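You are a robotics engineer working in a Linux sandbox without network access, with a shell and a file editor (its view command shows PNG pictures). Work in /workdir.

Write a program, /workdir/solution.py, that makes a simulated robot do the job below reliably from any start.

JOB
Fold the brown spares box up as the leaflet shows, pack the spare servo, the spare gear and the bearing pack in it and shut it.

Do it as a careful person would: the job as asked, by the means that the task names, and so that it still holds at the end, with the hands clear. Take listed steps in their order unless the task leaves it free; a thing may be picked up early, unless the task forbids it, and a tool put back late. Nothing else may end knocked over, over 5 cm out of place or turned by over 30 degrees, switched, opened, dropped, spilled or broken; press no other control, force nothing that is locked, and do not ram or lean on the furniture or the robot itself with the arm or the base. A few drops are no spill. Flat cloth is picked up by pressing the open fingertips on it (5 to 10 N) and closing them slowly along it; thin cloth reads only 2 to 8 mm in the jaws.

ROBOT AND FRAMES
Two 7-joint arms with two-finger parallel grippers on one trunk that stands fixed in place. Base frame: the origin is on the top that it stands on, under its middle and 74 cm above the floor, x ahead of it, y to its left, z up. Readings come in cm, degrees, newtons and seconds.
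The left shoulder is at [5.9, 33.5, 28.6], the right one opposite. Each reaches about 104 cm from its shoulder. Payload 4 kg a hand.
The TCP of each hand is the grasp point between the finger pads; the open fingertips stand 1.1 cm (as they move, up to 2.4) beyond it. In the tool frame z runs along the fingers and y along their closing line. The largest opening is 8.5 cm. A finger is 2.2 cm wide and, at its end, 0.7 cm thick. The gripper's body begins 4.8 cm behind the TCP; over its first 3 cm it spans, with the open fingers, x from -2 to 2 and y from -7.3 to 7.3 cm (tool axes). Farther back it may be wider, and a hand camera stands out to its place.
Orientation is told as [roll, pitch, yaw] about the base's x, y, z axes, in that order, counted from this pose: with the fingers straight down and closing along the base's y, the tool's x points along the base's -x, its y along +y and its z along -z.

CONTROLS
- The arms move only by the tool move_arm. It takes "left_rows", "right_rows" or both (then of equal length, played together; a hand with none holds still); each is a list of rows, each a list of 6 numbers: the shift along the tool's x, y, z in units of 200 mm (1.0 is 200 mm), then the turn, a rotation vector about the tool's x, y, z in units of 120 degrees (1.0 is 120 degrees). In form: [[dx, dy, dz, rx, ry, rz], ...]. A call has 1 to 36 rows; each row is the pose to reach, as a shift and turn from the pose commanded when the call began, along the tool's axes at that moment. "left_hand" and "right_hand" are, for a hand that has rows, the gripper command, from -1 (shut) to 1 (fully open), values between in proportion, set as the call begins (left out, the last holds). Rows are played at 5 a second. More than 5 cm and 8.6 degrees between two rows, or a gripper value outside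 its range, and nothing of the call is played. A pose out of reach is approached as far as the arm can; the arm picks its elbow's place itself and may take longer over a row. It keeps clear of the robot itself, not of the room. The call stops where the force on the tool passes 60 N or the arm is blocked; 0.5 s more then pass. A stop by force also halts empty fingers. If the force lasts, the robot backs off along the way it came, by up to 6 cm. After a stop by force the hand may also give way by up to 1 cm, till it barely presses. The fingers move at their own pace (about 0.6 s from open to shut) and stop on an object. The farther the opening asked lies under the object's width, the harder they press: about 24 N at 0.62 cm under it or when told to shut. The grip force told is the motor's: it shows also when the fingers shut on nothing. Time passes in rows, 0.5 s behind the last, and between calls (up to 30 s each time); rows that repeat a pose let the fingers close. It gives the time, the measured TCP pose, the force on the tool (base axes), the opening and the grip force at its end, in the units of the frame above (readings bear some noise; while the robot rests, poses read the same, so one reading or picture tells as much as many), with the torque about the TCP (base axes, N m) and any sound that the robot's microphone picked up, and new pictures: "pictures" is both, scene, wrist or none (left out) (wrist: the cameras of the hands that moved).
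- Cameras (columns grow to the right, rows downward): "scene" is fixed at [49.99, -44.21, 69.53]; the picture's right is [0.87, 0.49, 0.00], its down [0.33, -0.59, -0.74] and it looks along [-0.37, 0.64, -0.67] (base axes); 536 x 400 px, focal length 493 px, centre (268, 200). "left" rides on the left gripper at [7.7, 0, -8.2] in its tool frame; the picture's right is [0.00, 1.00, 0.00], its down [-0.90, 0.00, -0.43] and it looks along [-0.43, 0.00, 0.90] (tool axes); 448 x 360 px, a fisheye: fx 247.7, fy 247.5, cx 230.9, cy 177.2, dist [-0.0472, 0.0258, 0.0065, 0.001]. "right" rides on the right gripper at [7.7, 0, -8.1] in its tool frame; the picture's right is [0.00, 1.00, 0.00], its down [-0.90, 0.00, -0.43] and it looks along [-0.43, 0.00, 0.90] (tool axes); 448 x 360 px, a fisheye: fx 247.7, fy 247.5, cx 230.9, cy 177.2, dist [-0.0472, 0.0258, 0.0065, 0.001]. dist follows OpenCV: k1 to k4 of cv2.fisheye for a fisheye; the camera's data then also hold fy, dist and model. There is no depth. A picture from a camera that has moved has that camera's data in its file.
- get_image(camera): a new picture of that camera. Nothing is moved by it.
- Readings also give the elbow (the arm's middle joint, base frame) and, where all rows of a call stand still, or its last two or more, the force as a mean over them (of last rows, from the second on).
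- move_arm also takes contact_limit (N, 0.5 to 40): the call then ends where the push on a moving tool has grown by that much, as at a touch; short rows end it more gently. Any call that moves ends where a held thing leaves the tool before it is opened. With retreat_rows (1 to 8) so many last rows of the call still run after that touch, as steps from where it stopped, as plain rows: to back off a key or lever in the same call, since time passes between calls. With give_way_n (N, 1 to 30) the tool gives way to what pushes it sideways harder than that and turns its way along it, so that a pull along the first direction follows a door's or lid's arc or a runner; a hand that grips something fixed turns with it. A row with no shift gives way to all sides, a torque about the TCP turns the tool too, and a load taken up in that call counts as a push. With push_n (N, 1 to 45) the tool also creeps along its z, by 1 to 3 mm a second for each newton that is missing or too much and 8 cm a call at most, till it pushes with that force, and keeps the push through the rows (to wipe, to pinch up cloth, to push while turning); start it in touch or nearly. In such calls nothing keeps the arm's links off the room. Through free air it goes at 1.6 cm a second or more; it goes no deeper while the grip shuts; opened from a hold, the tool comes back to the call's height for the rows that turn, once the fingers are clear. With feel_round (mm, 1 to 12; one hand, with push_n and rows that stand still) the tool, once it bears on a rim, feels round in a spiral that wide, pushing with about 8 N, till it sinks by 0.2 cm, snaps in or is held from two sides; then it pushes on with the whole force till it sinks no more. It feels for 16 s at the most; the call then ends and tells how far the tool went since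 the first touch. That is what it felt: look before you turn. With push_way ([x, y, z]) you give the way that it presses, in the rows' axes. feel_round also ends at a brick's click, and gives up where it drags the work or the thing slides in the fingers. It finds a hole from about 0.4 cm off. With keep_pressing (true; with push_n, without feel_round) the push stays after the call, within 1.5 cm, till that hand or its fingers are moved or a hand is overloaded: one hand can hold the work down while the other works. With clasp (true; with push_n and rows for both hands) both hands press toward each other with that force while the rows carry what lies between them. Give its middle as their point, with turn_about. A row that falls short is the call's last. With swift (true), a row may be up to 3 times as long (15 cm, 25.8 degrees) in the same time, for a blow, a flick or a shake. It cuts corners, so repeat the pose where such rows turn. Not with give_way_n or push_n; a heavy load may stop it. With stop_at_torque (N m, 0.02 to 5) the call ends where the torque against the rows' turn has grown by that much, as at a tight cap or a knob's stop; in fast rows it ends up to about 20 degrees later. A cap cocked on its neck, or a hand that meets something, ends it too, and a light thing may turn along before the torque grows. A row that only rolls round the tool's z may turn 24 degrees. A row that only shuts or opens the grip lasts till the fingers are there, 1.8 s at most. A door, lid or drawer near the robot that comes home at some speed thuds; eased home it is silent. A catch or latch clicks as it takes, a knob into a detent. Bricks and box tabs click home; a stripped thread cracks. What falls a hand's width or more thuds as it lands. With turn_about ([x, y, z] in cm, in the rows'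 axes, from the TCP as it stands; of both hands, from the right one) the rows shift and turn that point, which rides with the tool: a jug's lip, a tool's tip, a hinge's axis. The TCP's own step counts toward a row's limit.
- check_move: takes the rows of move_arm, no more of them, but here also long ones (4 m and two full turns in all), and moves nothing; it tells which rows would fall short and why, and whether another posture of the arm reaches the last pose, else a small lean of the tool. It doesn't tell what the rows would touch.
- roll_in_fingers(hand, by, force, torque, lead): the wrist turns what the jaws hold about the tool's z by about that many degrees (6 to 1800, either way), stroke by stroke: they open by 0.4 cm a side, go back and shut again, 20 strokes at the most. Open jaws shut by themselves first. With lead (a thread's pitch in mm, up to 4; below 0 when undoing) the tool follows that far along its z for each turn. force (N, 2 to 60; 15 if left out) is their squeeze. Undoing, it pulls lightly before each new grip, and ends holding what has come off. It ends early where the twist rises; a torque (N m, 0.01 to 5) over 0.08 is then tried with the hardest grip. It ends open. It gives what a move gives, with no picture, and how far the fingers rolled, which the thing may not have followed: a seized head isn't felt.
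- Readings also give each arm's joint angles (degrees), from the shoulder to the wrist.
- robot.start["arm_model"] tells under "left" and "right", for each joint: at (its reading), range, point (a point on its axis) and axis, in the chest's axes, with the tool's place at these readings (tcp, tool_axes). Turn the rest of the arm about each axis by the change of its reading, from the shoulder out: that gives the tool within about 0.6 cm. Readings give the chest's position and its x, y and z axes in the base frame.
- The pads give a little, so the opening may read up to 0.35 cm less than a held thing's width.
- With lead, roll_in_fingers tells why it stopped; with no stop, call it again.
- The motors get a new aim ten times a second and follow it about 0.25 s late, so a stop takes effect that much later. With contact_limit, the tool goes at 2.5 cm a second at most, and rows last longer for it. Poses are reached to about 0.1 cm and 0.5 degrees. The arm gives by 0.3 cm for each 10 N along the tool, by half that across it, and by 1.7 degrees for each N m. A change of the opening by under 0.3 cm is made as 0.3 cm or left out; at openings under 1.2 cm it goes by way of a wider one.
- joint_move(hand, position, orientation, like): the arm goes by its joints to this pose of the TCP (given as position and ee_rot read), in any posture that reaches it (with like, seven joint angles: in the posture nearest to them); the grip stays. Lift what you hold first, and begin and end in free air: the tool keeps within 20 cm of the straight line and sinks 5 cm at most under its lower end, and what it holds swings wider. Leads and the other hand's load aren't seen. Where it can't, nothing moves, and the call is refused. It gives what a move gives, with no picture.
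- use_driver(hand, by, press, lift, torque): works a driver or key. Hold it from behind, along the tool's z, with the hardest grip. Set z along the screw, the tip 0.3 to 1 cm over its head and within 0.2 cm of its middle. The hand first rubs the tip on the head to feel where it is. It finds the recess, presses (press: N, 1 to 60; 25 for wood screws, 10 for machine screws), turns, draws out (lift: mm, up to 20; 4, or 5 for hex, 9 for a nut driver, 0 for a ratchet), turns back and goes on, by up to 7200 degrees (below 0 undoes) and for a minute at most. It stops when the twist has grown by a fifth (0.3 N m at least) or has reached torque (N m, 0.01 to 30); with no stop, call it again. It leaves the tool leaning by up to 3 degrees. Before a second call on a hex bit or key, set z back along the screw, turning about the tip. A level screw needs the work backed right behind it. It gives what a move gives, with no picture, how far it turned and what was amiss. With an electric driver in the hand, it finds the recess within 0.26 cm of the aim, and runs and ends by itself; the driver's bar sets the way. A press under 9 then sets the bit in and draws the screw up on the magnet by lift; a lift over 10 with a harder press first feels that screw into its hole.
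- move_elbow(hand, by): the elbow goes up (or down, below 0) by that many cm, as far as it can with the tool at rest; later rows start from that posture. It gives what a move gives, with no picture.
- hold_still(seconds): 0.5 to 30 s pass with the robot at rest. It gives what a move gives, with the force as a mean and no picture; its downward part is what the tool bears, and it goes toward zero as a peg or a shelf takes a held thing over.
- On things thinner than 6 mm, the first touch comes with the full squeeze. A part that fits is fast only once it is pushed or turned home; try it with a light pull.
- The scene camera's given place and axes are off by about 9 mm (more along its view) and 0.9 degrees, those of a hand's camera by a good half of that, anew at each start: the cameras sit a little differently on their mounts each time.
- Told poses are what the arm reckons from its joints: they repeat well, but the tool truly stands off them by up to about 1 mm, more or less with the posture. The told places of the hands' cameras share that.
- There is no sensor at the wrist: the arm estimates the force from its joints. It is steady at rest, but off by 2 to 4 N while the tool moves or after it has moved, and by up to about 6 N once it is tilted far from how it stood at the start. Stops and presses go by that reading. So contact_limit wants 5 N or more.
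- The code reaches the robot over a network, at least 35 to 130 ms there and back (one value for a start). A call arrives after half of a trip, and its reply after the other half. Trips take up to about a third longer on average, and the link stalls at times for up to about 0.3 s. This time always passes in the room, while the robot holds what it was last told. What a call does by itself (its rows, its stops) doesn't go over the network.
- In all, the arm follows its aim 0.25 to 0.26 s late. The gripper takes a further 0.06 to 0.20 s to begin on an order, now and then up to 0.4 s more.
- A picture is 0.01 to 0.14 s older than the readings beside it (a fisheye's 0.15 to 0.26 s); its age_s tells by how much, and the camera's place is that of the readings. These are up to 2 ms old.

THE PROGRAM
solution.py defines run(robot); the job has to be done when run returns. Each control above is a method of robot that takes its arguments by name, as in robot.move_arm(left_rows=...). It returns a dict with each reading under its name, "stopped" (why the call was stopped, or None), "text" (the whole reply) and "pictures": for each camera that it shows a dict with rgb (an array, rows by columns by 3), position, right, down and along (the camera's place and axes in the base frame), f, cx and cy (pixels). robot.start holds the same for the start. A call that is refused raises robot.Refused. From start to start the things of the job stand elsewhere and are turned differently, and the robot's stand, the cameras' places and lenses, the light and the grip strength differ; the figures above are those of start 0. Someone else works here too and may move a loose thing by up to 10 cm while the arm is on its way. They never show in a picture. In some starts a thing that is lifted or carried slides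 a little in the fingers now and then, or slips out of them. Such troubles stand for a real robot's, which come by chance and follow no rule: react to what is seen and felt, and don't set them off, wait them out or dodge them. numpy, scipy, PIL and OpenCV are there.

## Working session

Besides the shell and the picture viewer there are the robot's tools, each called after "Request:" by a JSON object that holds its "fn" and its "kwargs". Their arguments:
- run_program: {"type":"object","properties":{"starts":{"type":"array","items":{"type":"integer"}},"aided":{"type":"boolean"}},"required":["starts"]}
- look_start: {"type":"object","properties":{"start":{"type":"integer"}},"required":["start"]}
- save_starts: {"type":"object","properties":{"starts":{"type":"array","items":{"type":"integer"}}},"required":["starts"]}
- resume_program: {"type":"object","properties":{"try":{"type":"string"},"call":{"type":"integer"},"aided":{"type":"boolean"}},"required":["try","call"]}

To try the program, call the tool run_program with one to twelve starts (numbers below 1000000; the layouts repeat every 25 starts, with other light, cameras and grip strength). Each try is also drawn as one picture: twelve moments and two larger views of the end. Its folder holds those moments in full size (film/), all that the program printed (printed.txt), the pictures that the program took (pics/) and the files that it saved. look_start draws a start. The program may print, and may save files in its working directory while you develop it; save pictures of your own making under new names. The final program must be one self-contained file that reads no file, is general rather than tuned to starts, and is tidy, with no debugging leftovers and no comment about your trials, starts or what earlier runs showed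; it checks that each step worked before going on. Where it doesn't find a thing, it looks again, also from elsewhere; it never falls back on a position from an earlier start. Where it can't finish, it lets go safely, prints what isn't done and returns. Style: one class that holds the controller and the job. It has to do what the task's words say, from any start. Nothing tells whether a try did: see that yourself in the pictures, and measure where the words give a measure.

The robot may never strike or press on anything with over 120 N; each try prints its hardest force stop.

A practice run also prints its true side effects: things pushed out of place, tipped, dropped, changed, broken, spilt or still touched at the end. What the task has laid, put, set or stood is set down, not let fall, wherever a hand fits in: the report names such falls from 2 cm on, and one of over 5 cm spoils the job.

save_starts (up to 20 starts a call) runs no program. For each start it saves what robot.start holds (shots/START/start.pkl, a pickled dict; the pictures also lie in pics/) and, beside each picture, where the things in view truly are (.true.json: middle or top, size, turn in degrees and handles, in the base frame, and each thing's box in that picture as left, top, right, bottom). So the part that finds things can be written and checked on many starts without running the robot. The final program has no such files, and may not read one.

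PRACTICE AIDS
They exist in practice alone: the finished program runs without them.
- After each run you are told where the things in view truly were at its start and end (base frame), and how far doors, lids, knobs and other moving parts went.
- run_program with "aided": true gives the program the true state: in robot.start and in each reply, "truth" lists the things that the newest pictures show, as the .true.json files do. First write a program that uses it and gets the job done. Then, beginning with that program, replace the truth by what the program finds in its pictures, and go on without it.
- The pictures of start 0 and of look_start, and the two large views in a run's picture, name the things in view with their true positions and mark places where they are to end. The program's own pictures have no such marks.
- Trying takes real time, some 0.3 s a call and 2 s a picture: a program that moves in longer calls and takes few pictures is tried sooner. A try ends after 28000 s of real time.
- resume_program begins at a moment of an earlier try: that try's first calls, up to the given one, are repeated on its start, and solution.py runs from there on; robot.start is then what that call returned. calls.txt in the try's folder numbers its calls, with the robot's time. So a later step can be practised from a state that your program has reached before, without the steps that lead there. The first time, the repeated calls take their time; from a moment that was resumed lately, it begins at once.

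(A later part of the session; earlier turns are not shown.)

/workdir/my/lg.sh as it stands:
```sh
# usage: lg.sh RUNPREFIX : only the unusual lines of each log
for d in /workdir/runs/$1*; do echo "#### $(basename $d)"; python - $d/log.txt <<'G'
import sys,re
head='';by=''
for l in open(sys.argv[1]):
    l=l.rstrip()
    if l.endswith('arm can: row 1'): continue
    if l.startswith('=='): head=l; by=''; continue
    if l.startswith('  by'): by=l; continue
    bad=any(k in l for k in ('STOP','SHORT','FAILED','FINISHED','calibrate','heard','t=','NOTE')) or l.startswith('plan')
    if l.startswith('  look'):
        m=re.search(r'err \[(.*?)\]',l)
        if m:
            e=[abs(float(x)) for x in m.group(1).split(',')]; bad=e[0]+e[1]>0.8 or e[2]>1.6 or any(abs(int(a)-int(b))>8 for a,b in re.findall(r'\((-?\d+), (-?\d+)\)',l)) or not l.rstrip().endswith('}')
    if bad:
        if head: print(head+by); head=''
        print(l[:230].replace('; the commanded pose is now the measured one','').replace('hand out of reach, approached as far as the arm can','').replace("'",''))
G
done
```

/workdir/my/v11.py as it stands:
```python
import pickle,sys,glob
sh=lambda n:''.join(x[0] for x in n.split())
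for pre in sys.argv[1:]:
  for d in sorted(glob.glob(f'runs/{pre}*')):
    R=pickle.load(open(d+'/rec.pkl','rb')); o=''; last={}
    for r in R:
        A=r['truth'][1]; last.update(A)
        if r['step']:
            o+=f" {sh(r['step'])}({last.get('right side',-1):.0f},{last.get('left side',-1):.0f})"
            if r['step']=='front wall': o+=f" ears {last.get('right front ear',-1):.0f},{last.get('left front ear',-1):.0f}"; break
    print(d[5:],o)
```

Request:
{"fn": "run_program", "kwargs": {"starts": [36,40,42,43,44,45], "aided": true}}

```text
start 36: the program ran to its end; ended at 1273 s after 732 calls; force stops 6, the hardest at 68 N; side effects: none; picture: runs/089_start36/film.png
truly, at the start (base frame, cm): brown spares box middle [8.7, 15.9, 0.2], turned -171.0 degrees; spare servo middle [32.0, 42.5, 1.0], turned 50.0 degrees; brown spares box inside top [8.7, 15.7, 0.3], turned -171.0 degrees; spare gear middle [22.0, 40.2, 1.0], turned 1.0 degrees; bearing pack middle [13.0, -21.7, 1.1], turned 163.0 degrees; box leaflet middle [43.5, 1.6, 13.3], turned -103.0 degrees; brown spares box left back ear middle [22.1, 7.8, 0.2], turned to 0.0 degrees (shut 90.0, open 0.0); brown spares box left lid wing middle [22.7, -2.1, 0.2], turned to 0.0 degrees (shut 90.0, open 0.0); brown spares box left side middle [20.6, 17.7, 0.2], turned to 0.0 degrees (shut 90.0, open 0.0); brown spares box back wall middle [10.2, 5.9, 0.2], turned to -0.0 degrees (shut 90.0, open 0.0); brown spares box left front ear middle [19.0, 27.8, 0.2], turned to -0.0 degrees (shut 90.0, open 0.0); brown spares box lid middle [11.7, -3.5, 0.2], turned to 0.0 degrees (shut 90.0, open 0.0)
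truly, at the end (base frame, cm): brown spares box middle [23.9, 25.3, 0.2], turned -21.0 degrees; spare servo middle [50.1, 62.0, 1.0], turned 118.0 degrees; brown spares box inside top [24.0, 25.5, 0.3], turned -21.0 degrees; bearing pack middle [22.0, -22.1, 1.1], turned 120.0 degrees; brown spares box inner wall middle [20.4, 16.5, 6.9], turned to 58.2 degrees (shut 90.0, open 0.0); brown spares box wall top middle [20.1, 15.6, 4.5], turned to 1.5 degrees (shut 90.0, open 0.0); brown spares box front wall middle [20.6, 17.0, 2.2], turned to 57.4 degrees (shut 90.0, open 0.0); brown spares box right front ear middle [31.0, 12.1, 2.5], turned to -36.8 degrees (shut 90.0, open 0.0); brown spares box right side middle [32.9, 21.8, 2.6], turned to 88.2 degrees (shut 90.0, open 0.0); brown spares box left front ear middle [9.6, 20.7, 2.5], turned to -40.6 degrees (shut 90.0, open 0.0); box leaflet middle [43.4, 3.2, 13.3], turned -105.0 degrees; brown spares box left side middle [14.8, 28.9, 2.6], turned to 88.3 degrees (shut 90.0, open 0.0); brown spares box right back ear middle [33.1, 29.4, 2.6], turned to 93.0 degrees (shut 90.0, open 0.0); brown spares box left back ear middle [20.0, 34.5, 2.6], turned to 94.7 degrees (shut 90.0, open 0.0); brown spares box back wall middle [27.6, 34.7, 0.2], turned to 0.2 degrees (shut 90.0, open 0.0); brown spares box lid middle [31.1, 43.6, 0.2], turned to -0.2 degrees (shut 90.0, open 0.0)
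truly, parts that move: brown spares box left back ear turns from 90 (shut) to 0 (open) degrees: 0 at the start, -70.9 to 160.2 on the way, 94.7 at the end; brown spares box left lid wing turns from 90 (shut) to 0 (open) degrees: 0 at the start, 0 to 0.2 on the way, 0.2 at the end; brown spares box left side turns from 90 (shut) to 0 (open) degrees: 0 at the start, 0 to 158.4 on the way, 88.3 at the end; brown spares box back wall turns from 90 (shut) to 0 (open) degrees: -0 at the start, -2 to 2.8 on the way, 0.2 at the end; brown spares box left front ear turns from 90 (shut) to 0 (open) degrees: -0 at the start, -71.8 to -0 on the way, -40.6 at the end; brown spares box lid turns from 90 (shut) to 0 (open) degrees: 0 at the start, -0.3 to 1.5 on the way, -0.2 at the end; brown spares box inner wall turns from 90 (shut) to 0 (open) degrees: 0 at the start, 0 to 118.5 on the way, 58.2 at the end; brown spares box wall top turns from 90 (shut) to 0 (open) degrees: -0 at the start, -1.9 to 11.9 on the way, 1.5 at the end
UNFINISHED Unfinished('the right arm was stopped on its way (stopped in row 1 (right hand): the arm was blocked (upper arm on something outside); the commanded pose is now the measured one)') 732 ['do_steps:1991', 'fold_next:1962', 'engage:1795', 'reach_station:1789', 'tow:1635', 'go:1310', 'travel:

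start 40: the program ran to its end; ended at 1001 s after 595 calls; force stops 1, the hardest at 68 N; side effects: none; picture: runs/089_start40/film.png
truly, at the start (base frame, cm): brown spares box middle [17.2, -12.7, 0.2], turned 21.0 degrees; spare servo middle [17.1, -41.4, 1.0], turned 6.0 degrees; brown spares box inside top [17.2, -12.5, 0.3], turned 21.0 degrees; spare gear middle [24.8, -49.9, 1.0], turned 98.0 degrees; bearing pack middle [24.4, 26.4, 1.1], turned 161.0 degrees; brown spares box right side middle [28.5, -8.4, 0.2], turned to 0.0 degrees (shut 90.0, open 0.0); brown spares box right back ear middle [24.9, 1.0, 0.2], turned to 0.0 degrees (shut 90.0, open 0.0); brown spares box right front ear middle [32.2, -17.9, 0.2], turned to -0.0 degrees (shut 90.0, open 0.0); brown spares box right lid wing middle [20.4, 9.9, 0.2], turned to 0.0 degrees (shut 90.0, open 0.0); brown spares box back wall middle [13.6, -3.3, 0.2], turned to -0.0 degrees (shut 90.0, open 0.0); brown spares box front wall middle [20.9, -22.1, 0.2], turned to -0.0 degrees (shut 90.0, open 0.0); brown spares box wall top middle [21.8, -24.7, 0.2], turned to -0.0 degrees (shut 90.0, open 0.0); brown spares box lid middle [10.2, 5.6, 0.2], turned to 0.0 degrees (shut 90.0, open 0.0); brown spares box inner wall middle [22.8, -27.2, 0.2], turned to 0.0 degrees (shut 90.0, open 0.0); brown spares box lid flap middle [6.9, 14.1, 0.2], turned to 0.0 degrees (shut 90.0, open 0.0); brown spares box left side middle [6.0, -17.0, 0.2], turned to 0.0 degrees (shut 90.0, open 0.0)
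truly, at the end (base frame, cm): brown spares box middle [22.0, -8.3, 0.2], turned -10.0 degrees; spare servo middle [17.1, -41.4, 1.0], turned 6.0 degrees; brown spares box inside top [22.0, -8.2, 0.3], turned -10.0 degrees; spare gear middle [24.8, -49.9, 1.0], turned 98.0 degrees; bearing pack middle [-14.0, 45.9, 1.1], turned -60.0 degrees; brown spares box inner wall middle [19.6, -22.3, 3.5], turned to 47.9 degrees (shut 90.0, open 0.0); brown spares box wall top middle [19.9, -20.8, 1.4], turned to -1.5 degrees (shut 90.0, open 0.0); brown spares box back wall middle [23.7, 1.6, 0.2], turned to 0.0 degrees (shut 90.0, open 0.0); brown spares box left back ear middle [16.0, -0.1, 2.9], turned to 93.8 degrees (shut 90.0, open 0.0); brown spares box front wall middle [20.3, -18.2, 0.7], turned to 13.5 degrees (shut 90.0, open 0.0); brown spares box right front ear middle [27.4, -16.4, 2.6], turned to 95.5 degrees (shut 90.0, open 0.0); brown spares box right side middle [31.5, -10.0, 2.6], turned to 89.8 degrees (shut 90.0, open 0.0); brown spares box left side middle [12.2, -6.7, 2.6], turned to 82.8 degrees (shut 90.0, open 0.0); brown spares box right back ear middle [34.8, -1.0, 2.5], turned to -39.7 degrees (shut 90.0, open 0.0); brown spares box left front ear middle [8.9, -16.0, 2.3], turned to -34.3 degrees (shut 90.0, open 0.0); brown spares box lid middle [25.3, 11.0, 0.2], turned to -0.0 degrees (shut 90.0, open 0.0)
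truly, parts that move: brown spares box right side turns from 90 (shut) to 0 (open) degrees: 0 at the start, 0 to 155 on the way, 89.8 at the end; brown spares box right back ear turns from 90 (shut) to 0 (open) degrees: 0 at the start, -70.8 to 0.2 on the way, -39.7 at the end; brown spares box right front ear turns from 90 (shut) to 0 (open) degrees: -0 at the start, -60 to 161.3 on the way, 95.5 at the end; brown spares box right lid wing turns from 90 (shut) to 0 (open) degrees: 0 at the start, 0 to 0.1 on the way, 0.1 at the end; brown spares box back wall turns from 90 (shut) to 0 (open) degrees: -0 at the start, -0.2 to 1.6 on the way, 0 at the end; brown spares box front wall turns from 90 (shut) to 0 (open) degrees: -0 at the start, -1.2 to 87.5 on the way, 13.5 at the end; brown spares box wall top turns from 90 (shut) to 0 (open) degrees: -0 at the start, -4.5 to 10.6 on the way, -1.5 at the end; brown spares box lid turns from 90 (shut) to 0 (open) degrees: 0 at the start, -0.2 to 0.9 on the way, -0 at the end
UNFINISHED Unfinished('the wall top did not stay folded') 595 ['do_steps:1996']

start 42: the program ran to its end; ended at 1942 s after 924 calls; force stops 3, the hardest at 71 N; side effects: none; picture: runs/089_start42/film.png
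truly, at the start (base frame, cm): brown spares box middle [24.3, -27.3, 0.2], turned -21.0 degrees; spare servo middle [27.9, -55.9, 1.0], turned 52.0 degrees; brown spares box inside top [24.4, -27.2, 0.3], turned -21.0 degrees; spare gear middle [15.7, -67.7, 1.0], turned 92.0 degrees; bearing pack middle [15.6, 24.1, 1.1], turned 143.0 degrees; brown spares box lid flap middle [34.8, -0.6, 0.2], turned to 0.0 degrees (shut 90.0, open 0.0); brown spares box lid middle [31.5, -9.1, 0.2], turned to -0.0 degrees (shut 90.0, open 0.0); brown spares box right lid wing middle [41.9, -12.8, 0.2], turned to 0.0 degrees (shut 90.0, open 0.0); brown spares box left lid wing middle [21.3, -4.8, 0.2], turned to 0.0 degrees (shut 90.0, open 0.0); brown spares box back wall middle [28.0, -18.0, 0.2], turned to -0.0 degrees (shut 90.0, open 0.0); brown spares box right back ear middle [39.2, -22.4, 0.2], turned to 0.0 degrees (shut 90.0, open 0.0); brown spares box right front ear middle [31.8, -41.3, 0.2], turned to -0.0 degrees (shut 90.0, open 0.0); brown spares box left back ear middle [16.8, -13.6, 0.2], turned to 0.0 degrees (shut 90.0, open 0.0); brown spares box right side middle [35.6, -31.7, 0.2], turned to 0.0 degrees (shut 90.0, open 0.0); brown spares box inner wall middle [18.7, -41.8, 0.2], turned to -0.0 degrees (shut 90.0, open 0.0); brown spares box wall top middle [19.7, -39.3, 0.2], turned to -0.0 degrees (shut 90.0, open 0.0)
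truly, at the end (base frame, cm): brown spares box middle [27.1, -7.8, 0.2], turned -7.0 degrees; spare servo middle [27.9, -55.9, 1.0], turned 52.0 degrees; brown spares box inside top [27.1, -7.6, 0.3], turned -7.0 degrees; spare gear middle [15.7, -67.7, 1.0], turned 92.0 degrees; bearing pack middle [2.0, 18.1, 1.1], turned 180.0 degrees; brown spares box left back ear middle [17.0, 3.1, 2.4], turned to -31.4 degrees (shut 90.0, open 0.0); brown spares box back wall middle [28.3, 2.2, 0.2], turned to -0.0 degrees (shut 90.0, open 0.0); brown spares box left side middle [17.2, -6.6, 2.6], turned to 83.0 degrees (shut 90.0, open 0.0); brown spares box lid middle [29.4, 11.7, 0.2], turned to 0.0 degrees (shut 90.0, open 0.0); brown spares box left lid wing middle [18.5, 13.3, 0.2], turned to 0.1 degrees (shut 90.0, open 0.0); brown spares box left front ear middle [19.3, -13.5, 2.9], turned to 103.2 degrees (shut 90.0, open 0.0); brown spares box right back ear middle [39.4, 0.3, 2.5], turned to -36.5 degrees (shut 90.0, open 0.0); brown spares box right side middle [36.7, -8.9, 2.6], turned to 89.5 degrees (shut 90.0, open 0.0); brown spares box right lid wing middle [40.4, 10.7, 0.2], turned to 0.0 degrees (shut 90.0, open 0.0); brown spares box lid flap middle [30.5, 20.8, 0.2], turned to -0.0 degrees (shut 90.0, open 0.0); brown spares box front wall middle [25.9, -17.8, 0.2], turned to 0.3 degrees (shut 90.0, open 0.0)
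truly, parts that move: brown spares box lid flap turns from 90 (shut) to 0 (open) degrees: 0 at the start, 0 to 0 on the way, -0 at the end; brown spares box lid turns from 90 (shut) to 0 (open) degrees: -0 at the start, -0.2 to 0.7 on the way, 0 at the end; brown spares box right lid wing turns from 90 (shut) to 0 (open) degrees: 0 at the start, 0 to 0 on the way, 0 at the end; brown spares box left lid wing turns from 90 (shut) to 0 (open) degrees: 0 at the start, 0 to 0.1 on the way, 0.1 at the end; brown spares box back wall turns from 90 (shut) to 0 (open) degrees: -0 at the start, -0.3 to 0.2 on the way, -0 at the end; brown spares box right back ear turns from 90 (shut) to 0 (open) degrees: 0 at the start, -65 to 0.2 on the way, -36.5 at the end; brown spares box right front ear turns from 90 (shut) to 0 (open) degrees: -0 at the start, -65 to -0 on the way, -36.9 at the end; brown spares box left back ear turns from 90 (shut) to 0 (open) degrees: 0 at the start, -57.8 to 0.2 on the way, -31.4 at the end
UNFINISHED Unfinished('the right arm was stopped on its way (out of reach)') 924 ['do_steps:1991', 'fold_next:1972', 'look:1613', 'lookouts:1519', 'peek:1509', 'go:1305', 'make_room:1301', 'park:1295', 'stand_off:1287', 'travel:1273']

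start 43: the program ran to its end; ended at 639 s after 360 calls; force stops 0; side effects: none; picture: runs/089_start43/film.png
truly, at the start (base frame, cm): brown spares box middle [17.4, -12.8, 0.2], turned 167.0 degrees; spare servo middle [9.2, 10.8, 1.0], turned 89.0 degrees; brown spares box inside top [17.4, -12.9, 0.3], turned 167.0 degrees; spare gear middle [14.6, 21.1, 1.0], turned 44.0 degrees; bearing pack middle [18.1, -49.3, 1.1], turned -10.0 degrees; brown spares box left front ear middle [31.5, -5.5, 0.2], turned to -0.0 degrees (shut 90.0, open 0.0); brown spares box inner wall middle [20.9, 2.3, 0.2], turned to 0.0 degrees (shut 90.0, open 0.0); brown spares box left side middle [29.2, -15.5, 0.2], turned to 0.0 degrees (shut 90.0, open 0.0); brown spares box wall top middle [20.3, -0.3, 0.2], turned to -0.0 degrees (shut 90.0, open 0.0); box leaflet middle [44.4, -25.4, 13.3], turned -98.0 degrees; brown spares box front wall middle [19.7, -2.9, 0.2], turned to -0.0 degrees (shut 90.0, open 0.0); brown spares box left back ear middle [26.9, -25.2, 0.2], turned to 0.0 degrees (shut 90.0, open 0.0); brown spares box right front ear middle [8.0, -0.1, 0.2], turned to -0.0 degrees (shut 90.0, open 0.0); brown spares box back wall middle [15.2, -22.6, 0.2], turned to -0.0 degrees (shut 90.0, open 0.0); brown spares box right side middle [5.7, -10.0, 0.2], turned to 0.0 degrees (shut 90.0, open 0.0); brown spares box left lid wing middle [23.7, -34.7, 0.2], turned to 0.0 degrees (shut 90.0, open 0.0)
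truly, at the end (base frame, cm): brown spares box middle [25.0, 12.8, 0.2], turned 164.0 degrees; spare servo middle [30.1, -58.0, 1.0], turned -61.0 degrees; brown spares box inside top [25.0, 12.6, 0.3], turned 164.0 degrees; spare gear middle [42.1, -58.1, 1.0], turned -15.0 degrees; bearing pack middle [18.1, -49.3, 1.1], turned -10.0 degrees; box leaflet middle [44.4, -25.4, 13.3], turned -98.0 degrees; brown spares box inner wall middle [29.4, 27.7, 0.2], turned to -0.0 degrees (shut 90.0, open 0.0); brown spares box wall top middle [28.7, 25.1, 0.2], turned to 0.0 degrees (shut 90.0, open 0.0)
truly, parts that move: brown spares box left front ear turns from 90 (shut) to 0 (open) degrees: -0 at the start, -61.2 to -0 on the way, -33.1 at the end; brown spares box inner wall turns from 90 (shut) to 0 (open) degrees: 0 at the start, 0 to 0 on the way, -0 at the end; brown spares box left side turns from 90 (shut) to 0 (open) degrees: 0 at the start, 0 to 155.3 on the way, 92.6 at the end; brown spares box wall top turns from 90 (shut) to 0 (open) degrees: -0 at the start, -0 to -0 on the way, 0 at the end; brown spares box front wall turns from 90 (shut) to 0 (open) degrees: -0 at the start, -0 to 2.2 on the way, 0.4 at the end; brown spares box left back ear turns from 90 (shut) to 0 (open) degrees: 0 at the start, -61.1 to 10.2 on the way, -2.6 at the end; brown spares box right front ear turns from 90 (shut) to 0 (open) degrees: -0 at the start, -53 to 0.3 on the way, -28.3 at the end; brown spares box back wall turns from 90 (shut) to 0 (open) degrees: -0 at the start, -6.9 to 0.4 on the way, 0 at the end
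UNFINISHED Unfinished('the left arm was stopped on its way (out of reach)') 360 ['do_steps:1991', 'fold_next:1962', 'engage:1810', 'look:1613', 'lookouts:1519', 'peek:1509', 'go:1305', 'make_room:1301', 'park:1295', 'stand_off:1287', 'travel:1273']

start 44: the program ran to its end; ended at 596 s after 337 calls; force stops 2, the hardest at 68 N; side effects: none; picture: runs/089_start44/film.png
truly, at the start (base frame, cm): brown spares box middle [12.1, 14.6, 0.2], turned -4.0 degrees; spare servo middle [23.1, -25.3, 1.0], turned -91.0 degrees; brown spares box inside top [12.1, 14.8, 0.3], turned -4.0 degrees; spare gear middle [16.0, -18.2, 1.0], turned 5.0 degrees; bearing pack middle [30.1, 54.3, 1.1], turned -180.0 degrees; brown spares box right front ear middle [23.5, 3.6, 0.2], turned to -0.0 degrees (shut 90.0, open 0.0); brown spares box right side middle [24.1, 13.8, 0.2], turned to 0.0 degrees (shut 90.0, open 0.0); brown spares box right back ear middle [24.8, 23.8, 0.2], turned to 0.0 degrees (shut 90.0, open 0.0); brown spares box front wall middle [11.5, 4.5, 0.2], turned to -0.0 degrees (shut 90.0, open 0.0); brown spares box wall top middle [11.3, 1.8, 0.2], turned to -0.0 degrees (shut 90.0, open 0.0); brown spares box inner wall middle [11.1, -0.9, 0.2], turned to 0.0 degrees (shut 90.0, open 0.0); brown spares box back wall middle [12.7, 24.6, 0.2], turned to -0.0 degrees (shut 90.0, open 0.0); brown spares box right lid wing middle [24.4, 33.8, 0.2], turned to 0.0 degrees (shut 90.0, open 0.0); brown spares box lid flap middle [13.9, 43.3, 0.2], turned to 0.0 degrees (shut 90.0, open 0.0); brown spares box left front ear middle [-0.6, 5.1, 0.2], turned to -0.0 degrees (shut 90.0, open 0.0)
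truly, at the end (base frame, cm): brown spares box middle [28.7, 2.6, 0.2], turned -4.0 degrees; spare servo middle [1.9, -14.8, 1.0], turned -120.0 degrees; brown spares box inside top [28.7, 2.8, 0.3], turned -4.0 degrees; spare gear middle [-10.1, -38.2, 1.0], turned -175.0 degrees; bearing pack middle [30.1, 54.3, 1.1], turned -180.0 degrees; brown spares box front wall middle [28.1, -7.5, 0.2], turned to 0.1 degrees (shut 90.0, open 0.0); brown spares box wall top middle [27.9, -10.2, 0.2], turned to -0.0 degrees (shut 90.0, open 0.0); brown spares box left front ear middle [17.1, -6.6, 2.6], turned to -27.4 degrees (shut 90.0, open 0.0); brown spares box inner wall middle [27.7, -12.9, 0.2], turned to -0.0 degrees (shut 90.0, open 0.0); brown spares box right front ear middle [39.6, -7.7, 2.5], turned to -39.3 degrees (shut 90.0, open 0.0); brown spares box left side middle [19.1, 3.2, 2.6], turned to 90.3 degrees (shut 90.0, open 0.0); brown spares box right side middle [38.4, 2.0, 2.6], turned to 89.7 degrees (shut 90.0, open 0.0); brown spares box left back ear middle [18.5, 13.0, 2.6], turned to -27.7 degrees (shut 90.0, open 0.0); brown spares box back wall middle [29.4, 12.7, 0.2], turned to -0.1 degrees (shut 90.0, open 0.0); brown spares box right back ear middle [40.7, 11.3, 2.5], turned to -39.0 degrees (shut 90.0, open 0.0); brown spares box lid middle [30.0, 22.2, 0.2], turned to 0.1 degrees (shut 90.0, open 0.0)
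truly, parts that move: brown spares box right front ear turns from 90 (shut) to 0 (open) degrees: -0 at the start, -69.3 to -0 on the way, -39.3 at the end; brown spares box right side turns from 90 (shut) to 0 (open) degrees: 0 at the start, 0 to 157.9 on the way, 89.7 at the end; brown spares box right back ear turns from 90 (shut) to 0 (open) degrees: 0 at the start, -69.2 to 0.3 on the way, -39 at the end; brown spares box front wall turns from 90 (shut) to 0 (open) degrees: -0 at the start, -0 to 0.3 on the way, 0.1 at the end; brown spares box wall top turns from 90 (shut) to 0 (open) degrees: -0 at the start, -0 to -0 on the way, -0 at the end; brown spares box inner wall turns from 90 (shut) to 0 (open) degrees: 0 at the start, 0 to 0 on the way, -0 at the end; brown spares box back wall turns from 90 (shut) to 0 (open) degrees: -0 at the start, -0.1 to 0.2 on the way, -0.1 at the end; brown spares box right lid wing turns from 90 (shut) to 0 (open) degrees: 0 at the start, 0 to 0.1 on the way, 0.1 at the end
UNFINISHED Unfinished('the right arm was stopped on its way (out of reach)') 337 ['do_steps:1991', 'fold_next:1962', 'engage:1808', 'park:1295', 'stand_off:1287', 'travel:1273']

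start 45: the program ran to its end; ended at 226 s after 132 calls; force stops 0; side effects: none; picture: runs/089_start45/film.png
truly, at the start (base frame, cm): brown spares box middle [12.4, -14.9, 0.2], turned 177.0 degrees; spare servo middle [15.3, 21.7, 1.0], turned 127.0 degrees; brown spares box inside top [12.4, -15.1, 0.3], turned 177.0 degrees; spare gear middle [1.0, 9.4, 1.0], turned 35.0 degrees; bearing pack middle [16.9, -56.8, 1.1], turned 1.0 degrees; box leaflet middle [41.6, -22.0, 13.3], turned -103.0 degrees; brown spares box left front ear middle [25.1, -5.4, 0.2], turned to -0.0 degrees (shut 90.0, open 0.0); brown spares box left side middle [24.5, -15.6, 0.2], turned to 0.0 degrees (shut 90.0, open 0.0); brown spares box left back ear middle [23.9, -25.6, 0.2], turned to 0.0 degrees (shut 90.0, open 0.0); brown spares box left lid wing middle [22.3, -35.5, 0.2], turned to 0.0 degrees (shut 90.0, open 0.0); brown spares box front wall middle [13.0, -4.9, 0.2], turned to -0.0 degrees (shut 90.0, open 0.0); brown spares box wall top middle [13.2, -2.2, 0.2], turned to -0.0 degrees (shut 90.0, open 0.0); brown spares box inner wall middle [13.3, 0.5, 0.2], turned to 0.0 degrees (shut 90.0, open 0.0); brown spares box back wall middle [11.9, -25.0, 0.2], turned to -0.0 degrees (shut 90.0, open 0.0); brown spares box lid flap middle [10.8, -43.6, 0.2], turned to 0.0 degrees (shut 90.0, open 0.0)
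truly, at the end (base frame, cm): brown spares box middle [12.4, -14.9, 0.2], turned 177.0 degrees; spare servo middle [6.6, 26.8, 1.0], turned 45.0 degrees; brown spares box inside top [12.4, -15.1, 0.3], turned 177.0 degrees; spare gear middle [1.0, 9.4, 1.0], turned 35.0 degrees; bearing pack middle [16.9, -56.8, 1.1], turned 1.0 degrees
truly, parts that move: brown spares box left front ear turns from 90 (shut) to 0 (open) degrees: -0 at the start, -0 to -0 on the way, -0 at the end; brown spares box left side turns from 90 (shut) to 0 (open) degrees: 0 at the start, 0 to 0 on the way, 0 at the end; brown spares box left back ear turns from 90 (shut) to 0 (open) degrees: 0 at the start, 0 to 0 on the way, 0 at the end; brown spares box left lid wing turns from 90 (shut) to 0 (open) degrees: 0 at the start, 0 to 0 on the way, 0 at the end; brown spares box front wall turns from 90 (shut) to 0 (open) degrees: -0 at the start, -0 to -0 on the way, -0 at the end; brown spares box wall top turns from 90 (shut) to 0 (open) degrees: -0 at the start, -0 to -0 on the way, -0 at the end; brown spares box inner wall turns from 90 (shut) to 0 (open) degrees: 0 at the start, 0 to 0 on the way, 0 at the end; brown spares box back wall turns from 90 (shut) to 0 (open) degrees: -0 at the start, -0 to -0 on the way, -0 at the end
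UNFINISHED Unfinished('the spare servo was not found') 132 ['reach_station:1778', 'clear_items:1756', 'carry:1745', 'find_again:1690', 'seek_item:1599']
```

```bash
cd /workdir; sh my/lg.sh 089 | cut -c1-170 | grep -v "^== .* t=[0-9]*$"; python my/v11.py 089
```

```text
#### 089_start36
plan [   9.   16. -171.] 78s  | [   9.   17. -171.] ls:12 | [  12.    4. -246.] rs:8 lfe:5 | [  30.   34. -216.] rfe:4 | [  30.   37. -246.] lbe:7 | [ 24.  28. -21.] rbe:
== 92 left side t=178  by right x -1.0 0.0 0.0 z 0.0 0.0 -1.0 hold 4.4 3.0 2.9 z -0.6 0.0 -0.8
  NOTE look took 9 calls
  look 137 [   8.7   15.9 -171. ] err [-0.12, -0.19, -0.24]  {lbe: (0, -40), ls: (95, 95)}
== 137 right side t=266  by right x 1.0 -0.0 -0.0 z -0.0 -0.2 -1.0 hold -3.0 -4.4 3.0 z 0.0 0.6 -0.8
  look 225 [ 11.9   3.6 115. ] err [-0.07, -0.11, -1.0]  {lbe: (0, -40), lfe: (0, -40), rfe: (0, -37), rs: (101, 94), rbe: (0, -37)}
== 225 left front ear t=417  by left x -1.0 0.0 0.0 z 0.0 0.3 -1.0 hold 4.6 -2.4 2.9 z -0.2 -0.2 -0.9
  look 256 [ 11.9   3.7 115. ] err [-0.01, 0.11, -0.57]  {lbe: (0, -40), ls: (95, 83), lfe: (100, -39), rfe: (0, -37), rbe: (0, -37)}
== 256 right front ear t=475  by left x -0.0 -1.0 -0.3 z 0.0 0.3 -1.0 hold -4.0 10.8 3.0 z -0.0 -0.3 -0.9
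    306 STOP stopped in row 4 (left hand): the force on the tool passed its limit at 62 N (the readings are from after the stop); the commanded pose is now the mea
    308 STOP stopped in row 4 (left hand): the force on the tool passed its limit at 64 N (the readings are from after the stop); the commanded pose is now the mea
  look 316 [ 30.3  26.6 142. ] err [-0.02, -0.11, -0.69]  {lbe: (0, -40), lfe: (100, -32), rfe: (-4, -22), rs: (101, 78), rbe: (0, -25)}
  FAILED right front ear
== 316 right front ear t=559  by left x -0.7 -0.7 -0.2 z 0.0 0.3 -1.0 hold -4.6 10.6 2.8 z 0.2 -0.2 -0.9
    348 STOP stopped in row 4 (left hand): the force on the tool passed its limit at 66 N (the readings are from after the stop); the commanded pose is now the mea
    350 STOP stopped in row 4 (left hand): the force on the tool passed its limit at 68 N (the readings are from after the stop); the commanded pose is now the mea
  look 358 [ 30.3  27.4 142. ] err [-0.35, 0.06, -1.02]  {lbe: (0, -40), lfe: (100, -33), rfe: (94, -21), rs: (101, 78), rbe: (0, -27)}
  NOTE look took 10 calls
  look 406 [ 29.8  36.9 114. ] err [-0.2, -0.13, -0.09]  {lbe: (96, 95), rfe: (94, -22), rs: (101, 90), rbe: (0, -29)}
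  NOTE look took 8 calls
  NOTE look took 14 calls
    470 STOP stopped in row 16 (left hand): the force on the tool passed its limit at 64 N (the readings are from after the stop); the commanded pose is now the me
  NOTE look took 10 calls
  look 486 [20.6 27.  -7. ] err [-0.15, -0.15, 0.4]  {lfe: (100, -33), rfe: (94, -23), rbe: (-16, -7)}
  FAILED right back ear
== 486 right back ear t=844  by left x 1.0 -0.0 0.0 z -0.0 -0.5 -0.9 hold -3.2 -3.0 2.9 z -0.3 0.0 -0.9
  look 533 [ 23.8  27.8 -21. ] err [-0.18, 0.08, -0.3]  {lfe: (100, -33), rs: (101, 89), rbe: (96, 93)}
== 533 inner wall t=924  by right x 0.0 1.0 0.0 z 0.0 0.0 -1.0 hold 0.6 5.1 2.9 z -0.2 -0.2 -0.9
  look 568 [ 23.9  27.9 -22. ] err [-0.12, 0.02, 0.61]  {lfe: (100, -33), iw: (68, 67), rfe: (94, -23), rs: (101, 89)}
== 568 front wall t=969  by right x -1.0 0.0 0.0 z 0.0 0.0 -1.0 hold 0.0 5.4 2.6 z -0.0 -0.6 -0.8
  look 598 [ 23.9  27.9 -22. ] err [-0.16, -0.01, 0.94]  {ls: (95, 84), lfe: (100, -40), iw: (35, 35), fw: (51, 49), rfe: (94, -31), rs: (101, 83)}
  NOTE look took 15 calls
  NOTE look took 9 calls
  look 677 [ 23.7  24.7 -21. ] err [-0.09, -0.04, -0.47]  {ls: (85, 83), lfe: (90, -40), iw: (90, 44), wt: (90, -2), fw: (16, 38), rs: (83, 83)}
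  FAILED wall top
  NOTE look took 10 calls
  roll True peak 28 NOTE
    716 STOP stopped in row 5 (left hand): the force on the tool passed its limit at 60 N (the readings are from after the stop); the commanded pose is now the mea
  look 722 [ 23.9  25.3 -21. ] err [-0.2, 0.09, -0.35]  {ls: (86, 88), lfe: (90, -41), iw: (90, 58), wt: (90, 2), fw: (52, 57), rfe: (90, -37), rs: (87, 88)}
  FAILED wall top
plan [ 24.  25. -21.] 8s  | [ 24.  22. -21.] wt:12 rlw:8 lf:5 llw:7 bw:4 | [ 27.  31. -21.] lid:7
    727 STOP stopped in row 8 (right hand): the arm was blocked (upper arm on something outside)
    732 STOP stopped in row 1 (right hand): the arm was blocked (upper arm on something outside)
UNFINISHED Unfinished(the right arm was stopped on its way (stopped in row 1 (right hand): the arm was blocked (upper arm on something outside))) 732 [do_steps:1991, fold
t=1273 calls=732 real=761
#### 089_start40
plan [ 17. -13.  21.] 83s  | [ 22. -13.  21.] rs:2 ls:4 rfe:4 | [23. -1. -9.] rbe:5 lbe:1 | [23. 20. -9.] lfe:2 iw:4 fw:7 wt:8 | [20. -4. -9.] rlw:3 lf:6 llw:4 bw:6 | [ 2
== 81 right side t=155  by right x 1.0 -0.0 -0.0 z 0.0 0.2 -1.0 hold -3.6 3.6 2.9 z 0.2 -0.2 -0.9
  look 121 [ 21.7 -13.   21. ] err [0.04, 0.15, 0.05]  {rs: (84, 92), rbe: (0, -33), rfe: (0, -33)}
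== 121 left side t=224  by left x -1.0 -0.0 -0.0 z 0.0 -0.2 -1.0 hold 3.6 -3.6 2.9 z -0.2 0.2 -0.9
  look 160 [ 21.9 -12.9  21. ] err [-0.0, 0.07, -0.22]  {rbe: (0, -33), rfe: (0, -33), ls: (93, 93), lbe: (0, -34), lfe: (0, -34)}
== 160 right front ear t=285  by right x 1.0 -0.0 0.0 z 0.0 0.0 -1.0 hold 5.0 11.0 2.9 z -0.4 -0.4 -0.8
  look 187 [ 21.2 -10.5  23. ] err [0.09, 0.07, 0.91]  {rbe: (0, -40), rfe: (56, 55), lbe: (0, -34)}
  FAILED right front ear
== 187 right front ear t=340  by right x 0.7 0.7 0.0 z 0.0 0.0 -1.0 hold 3.4 10.6 2.8 z 0.2 -0.2 -0.9
  look 212 [ 21.2 -10.5  23. ] err [0.02, 0.12, 0.48]  {rbe: (0, -40), rfe: (98, 96), lbe: (0, -34)}
== 212 right back ear t=391  by left x 0.7 0.7 -0.2 z -0.0 -0.3 -1.0 hold -4.0 -3.0 2.7 z 0.0 0.0 -1.0
  look 257 [23.4 -0.7 -9. ] err [0.01, -0.02, -0.07]  {rbe: (94, -40), lbe: (0, -34), lfe: (0, -34)}
== 257 left back ear t=466  by right x 0.0 1.0 0.0 z 0.0 0.0 -1.0 hold 5.0 11.0 2.9 z -0.4 -0.4 -0.8
  look 284 [23.4 -0.7 -9. ] err [0.08, 0.15, -0.22]  {rbe: (94, -40), lbe: (96, 94), lfe: (0, -34)}
== 284 left front ear t=513  by right x 0.0 1.0 0.0 z 0.0 0.0 -1.0 hold -3.0 11.0 2.9 z -0.4 -0.4 -0.8
    321 STOP stopped in row 4 (right hand): the force on the tool passed its limit at 68 N (the readings are from after the stop); the commanded pose is now the me
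  look 331 [27.1 24.9 13. ] err [0.06, 0.0, -0.47]  {rbe: (94, -40), ls: (93, 82), lfe: (98, -35)}
== 331 inner wall t=591  by right x 0.0 1.0 0.0 z 0.0 0.0 -1.0 hold 0.6 5.1 2.9 z -0.2 -0.2 -0.9
  look 382 [23.3 20.4 -9. ] err [0.07, 0.06, 0.05]  {rbe: (94, -40), iw: (68, 67), ls: (93, 82), lfe: (98, -34)}
== 382 front wall t=658  by right x -0.9 0.0 -0.4 z 0.4 -0.0 -0.9 hold 1.0 1.0 2.9 z -0.4 -0.4 -0.8
  look 410 [23.3 20.4 -9. ] err [-0.26, 0.1, -0.7]  {rbe: (94, -40), fw: (47, 48), iw: (37, 35), ls: (93, 83), lfe: (98, -35)}
== 410 wall top t=698  by right x 0.0 1.0 0.0 z 0.4 -0.0 -0.9 hold 1.0 3.5 2.9 z -0.4 -0.4 -0.8
  look 452 [23.3 20.4 -9. ] err [0.06, 0.06, -0.57]  {rs: (89, 90), rbe: (94, -40), fw: (34, 32), wt: (39, -2), iw: (72, 33), ls: (85, 83), lfe: (98, -34)}
  FAILED wall top
plan [ 23.  20. -10.] 12s  | [ 22.  -8. -10.] wt:9 rlw:2 lf:6 llw:5 bw:5 | [ 23. -17. -10.] lid:8
  look 471 [ 22.   -8.2 -10. ] err [-0.1, -0.52, 0.38]  {rbe: (94, -40), wt: (39, -1), iw: (72, 33)}
  roll True peak 37 NOTE
  look 513 [ 22.   -8.2 -10. ] err [0.15, 0.15, 0.15]  {rs: (91, 90), rbe: (94, -40), fw: (51, 24), wt: (90, 0), iw: (90, 62), ls: (84, 83), lfe: (90, -34)}
  FAILED wall top
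== 513 wall top t=871  by right x -0.0 -1.0 0.0 z -0.4 0.0 -0.9 hold 0.0 5.9 2.6 z -0.0 -0.6 -0.8
  look 554 [ 22.   -8.3 -10. ] err [-0.02, 0.15, 0.33]  {rs: (89, 90), rbe: (94, -40), fw: (5, 14), wt: (90, 1), iw: (90, 62), ls: (85, 83), lfe: (90, -34)}
  FAILED wall top
plan [ 22.  -8. -10.] 13s  | [ 22.  -8. -10.] wt:12 rlw:2 lf:6 llw:5 bw:5 | [ 23. -16. -10.] lid:8
  look 595 [ 22.   -8.3 -10. ] err [0.11, 0.05, 0.22]  {rs: (93, 90), rbe: (94, -40), fw: (6, 14), wt: (90, -2), iw: (90, 48), ls: (82, 83), lfe: (90, -34)}
  FAILED wall top
UNFINISHED Unfinished(the wall top did not stay folded) 595 [do_steps:1996]
t=1000 calls=595 real=644
#### 089_start42
plan [ 24. -27. -21.] 77s  | [ 27.  15. -21.] rs:2 ls:4 rfe:1 rbe:5 lfe:2 | [27. -6. -6.] lbe:0 iw:6 fw:4 wt:4 rlw:1 lf:6 llw:5 bw:4 | [30. -6. -6.] lid:7
  NOTE look took 38 calls
  NOTE look took 26 calls
  NOTE look took 13 calls
  NOTE look took 38 calls
  look 319 [ 27.4  13.8 -18. ] err [-0.03, -0.09, -0.66]  {lbe: (0, -32), ls: (92, 92), lfe: (0, -32)}
  NOTE look took 36 calls
    367 STOP stopped in row 4 (right hand): the force on the tool passed its limit at 64 N (the readings are from after the stop); the commanded pose is now the me
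    369 STOP stopped in row 4 (right hand): the force on the tool passed its limit at 71 N (the readings are from after the stop); the commanded pose is now the me
  look 377 [ 26.4  21.  -36. ] err [-0.2, -0.22, -0.58]  {rbe: (0, -36), rfe: (90, -38), lbe: (0, -32), rs: (138, 87)}
  NOTE look took 28 calls
  NOTE look took 35 calls
  NOTE look took 37 calls
    501 STOP stopped in row 4 (right hand): the force on the tool passed its limit at 60 N (the readings are from after the stop); the commanded pose is now the me
  NOTE look took 38 calls
  look 545 [ 27.   14.4 -28. ] err [-0.07, -0.12, -0.04]  {rfe: (90, -37), lbe: (0, -32), lfe: (0, -31)}
  NOTE look took 33 calls
    588 SHORT left : row 1 (row 1: the arm would meet the other arm; short by 1.2 cm and 4.0 degrees)
    NOTE gap -1.7 balls 18 25 model -1.7 j3 -6.6 -46.1
    589 SHORT left : row 1 (row 1: the arm would meet the other arm; short by 4.0 cm and 0.0 degrees)
    NOTE gap -1.6 balls 18 25 model -1.6 j3 -6.7 -46.1
  hold NOTE none [-1.1 -0.5  2. ]
    591 SHORT left : row 1 (row 1: the arm would meet the other arm; short by 0.9 cm and 0.0 degrees)
    NOTE gap -1.7 balls 9 25 model -1.7 j3 -6.2 -46.1
  look 595 [ 27.   14.4 -28. ] err [0.66, 1.6, -0.0]  {rbe: (90, -36), rfe: (90, -37), lbe: (0, -32), rs: (138, 82), lfe: (19, -31)}
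  FAILED left front ear
    596 SHORT left : row 1 (row 1: the arm would meet the other arm; short by 3.9 cm and 0.0 degrees)
    NOTE gap -1.7 balls 9 25 model -1.7 j3 -6.3 -46.1
    599 SHORT left : row 1 (row 1: the arm would meet the other arm; short by 4.4 cm and 0.0 degrees)
    NOTE gap -1.7 balls 9 25 model -1.7 j3 -6.3 -46.1
  NOTE look took 29 calls
  look 637 [ 27.   14.4 -28. ] err [0.63, 1.49, 0.42]  {lbe: (0, -32), lfe: (19, -31)}
  NOTE look took 28 calls
  look 677 [ 27.5  14.1 -26. ] err [0.64, 1.47, 0.41]  {lbe: (0, -31), lfe: (84, 103)}
  NOTE look took 25 calls
  look 705 [ 27.5  14.1 -26. ] err [0.55, 1.37, 0.58]  {lbe: (0, -31), lfe: (84, 103)}
  look 715 [27.1 -7.8 -7. ] err [0.22, 1.77, 0.07]  {rbe: (90, -36), rfe: (90, -37), lbe: (0, -31), rs: (138, 90), lfe: (84, 103)}
  NOTE look took 35 calls
    762 SHORT left : row 2 (row 2: the arm would meet the other arm; short by 1.1 cm and 2.0 degrees)
    NOTE gap -0.4 balls 18 25 model -0.4 j3 6.7 -18.2
    763 SHORT left : row 1 (row 1: the arm would meet the other arm; short by 3.8 cm and 0.0 degrees)
    NOTE gap -0.3 balls 18 25 model -0.3 j3 6.4 -18.2
  hold NOTE none [-1.1  1.   1.5]
  NOTE look took 33 calls
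  look 798 [27.1 -7.8 -7. ] err [-0.08, 0.08, 0.03]  {lbe: (4, -31), lfe: (84, 103)}
  FAILED left back ear
  NOTE look took 37 calls
    843 SHORT left : row 2 (row 2: the arm would meet the other arm; short by 1.5 cm and 3.0 degrees)
    NOTE gap -0.2 balls 15 25 model -0.2 j3 -9.8 -34.7
    844 SHORT left : row 1 (row 1: the arm would meet the other arm; short by 3.8 cm and 0.0 degrees)
    NOTE gap -0.2 balls 15 25 model -0.2 j3 -10.0 -34.7
  hold NOTE none [ 0.8 -0.   1. ]
  look 850 [27.1 -7.8 -7. ] err [0.2, 0.52, 0.55]  {rbe: (90, -36), lbe: (-2, -31), rs: (138, 90), lfe: (84, 103)}
  FAILED left back ear
  NOTE look took 33 calls
    891 SHORT right : row 18 (row 18: the arm would meet the robots body; short by 2.1 cm and 4.0 degrees)
    896 SHORT right : row 1 (row 1: the arm would meet the robots body; short by 3.6 cm and 0.0 degrees)
    900 SHORT right : row 1 (row 1: the arm would meet the robots body; short by 2.0 cm and 0.0 degrees)
    907 SHORT right : row 1 (row 1: the arm would meet the robots body; short by 4.2 cm and 0.0 degrees)
    910 SHORT right : row 1 (row 1: the arm would meet the robots body; short by 4.2 cm and 0.0 degrees)
    913 SHORT right : row 1 (row 1: the arm would meet the robots body; short by 4.2 cm and 0.0 degrees)
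    919 SHORT right : row 1 (row 1: the arm would meet the robots body; short by 4.4 cm and 0.0 degrees)
    921 SHORT right : row 1 (row 1: the arm would meet the robots body; short by 4.4 cm and 0.0 degrees)
    923 SHORT right : row 1 (row 1: the arm would meet the robots body; short by 4.4 cm and 0.0 degrees)
UNFINISHED Unfinished(the right arm was stopped on its way (out of reach)) 924 [do_steps:1991, fold_next:1972, look:1613, lookouts:1519, peek:1509, go:1305, make_room:130
t=1942 calls=924 real=1078
#### 089_start43
plan [ 17. -13. 167.] 98s  | [ 25.  11. 167.] ls:3 rs:3 lbe:7 lfe:2 | [ 41.  26. 152.] rfe:2 rbe:4 iw:3 fw:8 wt:7 lf:4 rlw:3 llw:6 bw:2 | [ 35.  26. 182.] lid:5
== 134 left side t=254  by left x -1.0 0.0 0.0 z 0.0 0.2 -1.0 hold 3.6 3.6 2.9 z -0.2 -0.2 -0.9
  look 174 [ 25.5  11.9 165. ] err [-0.16, -0.06, -1.11]  {lfe: (0, -34), ls: (62, 93), lbe: (0, -34)}
  FAILED left side
  look 190 [ 25.5  11.9 165. ] err [-0.35, 0.01, -1.02]  {lfe: (0, -34), ls: (62, 93), lbe: (0, -34)}
  look 208 [ 25.4  12.  165. ] err [-0.23, 0.02, -0.93]  {lfe: (0, -34), ls: (59, 93), lbe: (0, -34)}
  FAILED left side
== 208 left side t=388  by left x -1.0 0.0 0.0 z 0.0 0.2 -1.0 hold 3.6 3.6 2.9 z -0.2 -0.2 -0.9
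  look 238 [ 25.5  12.1 165. ] err [-0.14, -0.09, -0.92]  {lfe: (0, -34), ls: (62, 93), lbe: (0, -34)}
  FAILED left side
== 238 left side t=440  by left x -1.0 0.0 0.0 z 0.0 0.4 -0.9 hold 5.1 0.6 2.9 z -0.2 -0.2 -0.9
  look 268 [ 25.4  12.2 165. ] err [-0.02, -0.09, -0.94]  {lfe: (0, -34), ls: (120, 93), lbe: (0, -34)}
== 268 right side t=492  by right x 1.0 -0.0 -0.0 z -0.0 -0.2 -1.0 hold -3.6 -3.6 2.9 z 0.2 0.2 -0.9
  look 307 [ 25.6  12.1 165. ] err [-0.1, 0.03, -0.12]  {lfe: (0, -34), ls: (120, 93), lbe: (0, -34), rfe: (0, -28), rs: (82, 91), rbe: (0, -28)}
== 307 left back ear t=556  by left x -0.7 -0.7 0.0 z 0.0 0.0 -1.0 hold 4.6 -2.4 2.9 z -0.2 -0.2 -0.9
    NOTE gap 3.3 balls 30 30 model 6.7 j3 -160.7 3.8
    325 STOP stopped in row 7 (left hand): the arm was blocked (arm near the other arm)
  look 335 [ 25.   12.8 164. ] err [-0.05, 0.03, -1.24]  {lfe: (0, -33), ls: (120, 93), lbe: (90, -3), rfe: (0, -28), rbe: (0, -28)}
    346 SHORT left : row 12 (row 12: joint 1 at its end (1 is at the shoulder); short by 3.3 cm and 4.0 degrees)
    348 SHORT left : row 1 (row 1: joint 1 at its end (1 is at the shoulder); short by 4.1 cm and 5.0 degrees)
    350 SHORT left : row 1 (row 1: joint 1 at its end (1 is at the shoulder); short by 4.1 cm and 5.0 degrees)
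    355 SHORT left : row 1 (row 1: joint 1 at its end (1 is at the shoulder); short by 4.2 cm and 5.0 degrees)
    357 SHORT left : row 1 (row 1: joint 1 at its end (1 is at the shoulder); short by 4.2 cm and 5.0 degrees)
    359 SHORT left : row 1 (row 1: joint 1 at its end (1 is at the shoulder); short by 4.2 cm and 5.0 degrees)
UNFINISHED Unfinished(the left arm was stopped on its way (out of reach)) 360 [do_steps:1991, fold_next:1962, engage:1810, look:1613, lookouts:1519, peek:1509, go:1305, m
t=639 calls=360 real=427
#### 089_start44
plan [12. 15. -4.] 71s  | [29.  3. -4.] rs:4 ls:7 rfe:1 rbe:5 lfe:4 lbe:1 iw:5 | [ 29. -14.  -4.] fw:3 wt:3 rlw:2 lf:6 llw:3 bw:3 lid:6
== 130 right side t=239  by left x 1.0 -0.0 -0.0 z -0.0 -0.2 -1.0 hold -3.8 -3.0 2.9 z 0.3 -0.0 -0.9
  look 168 [28.8  2.7 -4. ] err [-0.0, 0.04, 0.14]  {rfe: (0, -39), rs: (90, 94), rbe: (0, -39)}
== 168 left side t=307  by right x -1.0 -0.0 -0.0 z 0.0 -0.2 -1.0 hold 4.0 4.0 2.9 z -0.4 -0.4 -0.8
  NOTE look took 13 calls
  look 215 [28.9  2.7 -4. ] err [0.07, 0.08, 0.29]  {rbe: (0, -39), lfe: (0, -28), ls: (93, 91), lbe: (0, -28)}
  NOTE look took 17 calls
    243 STOP stopped in row 9 (right hand): the force on the tool passed its limit at 68 N (the readings are from after the stop); the commanded pose is now the me
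    245 STOP stopped in row 3 (right hand): the force on the tool passed its limit at 60 N (the readings are from after the stop); the commanded pose is now the me
  NOTE look took 17 calls
  look 266 [ 26.8   5.4 -13. ] err [0.04, 0.06, -0.42]  {rbe: (0, -39), lfe: (0, -27), lbe: (0, -28)}
  NOTE look took 11 calls
    303 SHORT right : row 19 (row 19: the arm would meet the robots body; short by 2.1 cm and 6.0 degrees)
    304 SHORT right : row 1 (row 1: the arm would meet the robots body; short by 3.0 cm and 0.0 degrees)
  hold NOTE none [ 1.2  2.  -0.9]
  look 310 [28.7  2.6 -4. ] err [-0.21, -0.05, 0.79]  {rfe: (96, -39), rbe: (90, -39), lfe: (0, -27)}
    314 SHORT right : row 1 (row 1: the arm would meet the robots body; short by 0.4 cm and 2.0 degrees)
    316 SHORT right : row 1 (row 1: the arm would meet the robots body; short by 1.3 cm and 7.0 degrees)
    318 SHORT right : row 1 (row 1: the arm would meet the robots body; short by 1.3 cm and 7.0 degrees)
    323 SHORT right : row 1 (row 1: the arm would meet the robots body; short by 1.3 cm and 7.0 degrees)
    325 SHORT right : row 1 (row 1: the arm would meet the robots body; short by 1.3 cm and 7.0 degrees)
    327 SHORT right : row 1 (row 1: the arm would meet the robots body; short by 1.3 cm and 7.0 degrees)
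    332 SHORT right : row 1 (row 1: the arm would meet the robots body; short by 1.3 cm and 7.0 degrees)
    334 SHORT right : row 1 (row 1: the arm would meet the robots body; short by 1.3 cm and 7.0 degrees)
    336 SHORT right : row 1 (row 1: the arm would meet the robots body; short by 1.3 cm and 7.0 degrees)
UNFINISHED Unfinished(the right arm was stopped on its way (out of reach)) 337 [do_steps:1991, fold_next:1962, engage:1808, park:1295, stand_off:1287, travel:1273]
t=596 calls=337 real=378
#### 089_start45
plan [ 13. -15. 177.] 87s  | [ 17.   9. 177.] ls:5 | [ 31.  15. 132.] rs:12 lfe:1 lbe:4 rbe:4 rfe:3 iw:2 fw:6 wt:3 | [ 37.  33. 162.] llw:3 lf:4 rlw:3 bw:2 | [ 37.  33. 1
    22 STOP stopped in row 2 (right hand): the held thing left the tool
  NOTE seek 29 spare servo
UNFINISHED Unfinished(the spare servo was not found) 132 [reach_station:1778, clear_items:1756, carry:1745, find_again:1690, seek_item:1599]
t=226 calls=132 real=190
089_start36  ls(0,95) rs(94,90) lfe(94,83) rfe(78,89) rfe(78,89) lbe(90,86) rbe(94,86) rbe(89,91) iw(89,91) fw(83,84) ears -31,-40
089_start40  rs(92,0) ls(92,93) rfe(87,93) rfe(88,93) rbe(75,92) lbe(75,86) lfe(90,82) iw(90,82) fw(90,83) ears 96,-35
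089_start42  rs(0,0) ls(93,92) rfe(87,92) rbe(87,91) lfe(82,91) lfe(82,83) lbe(90,83) lbe(90,83) lbe(90,83)
089_start43  ls(0,93) ls(0,93) ls(0,93) ls(0,93) rs(91,93) lbe(91,93)
089_start44  rs(94,0) ls(94,91) rfe(84,90) rbe(90,90)
089_start45 
```

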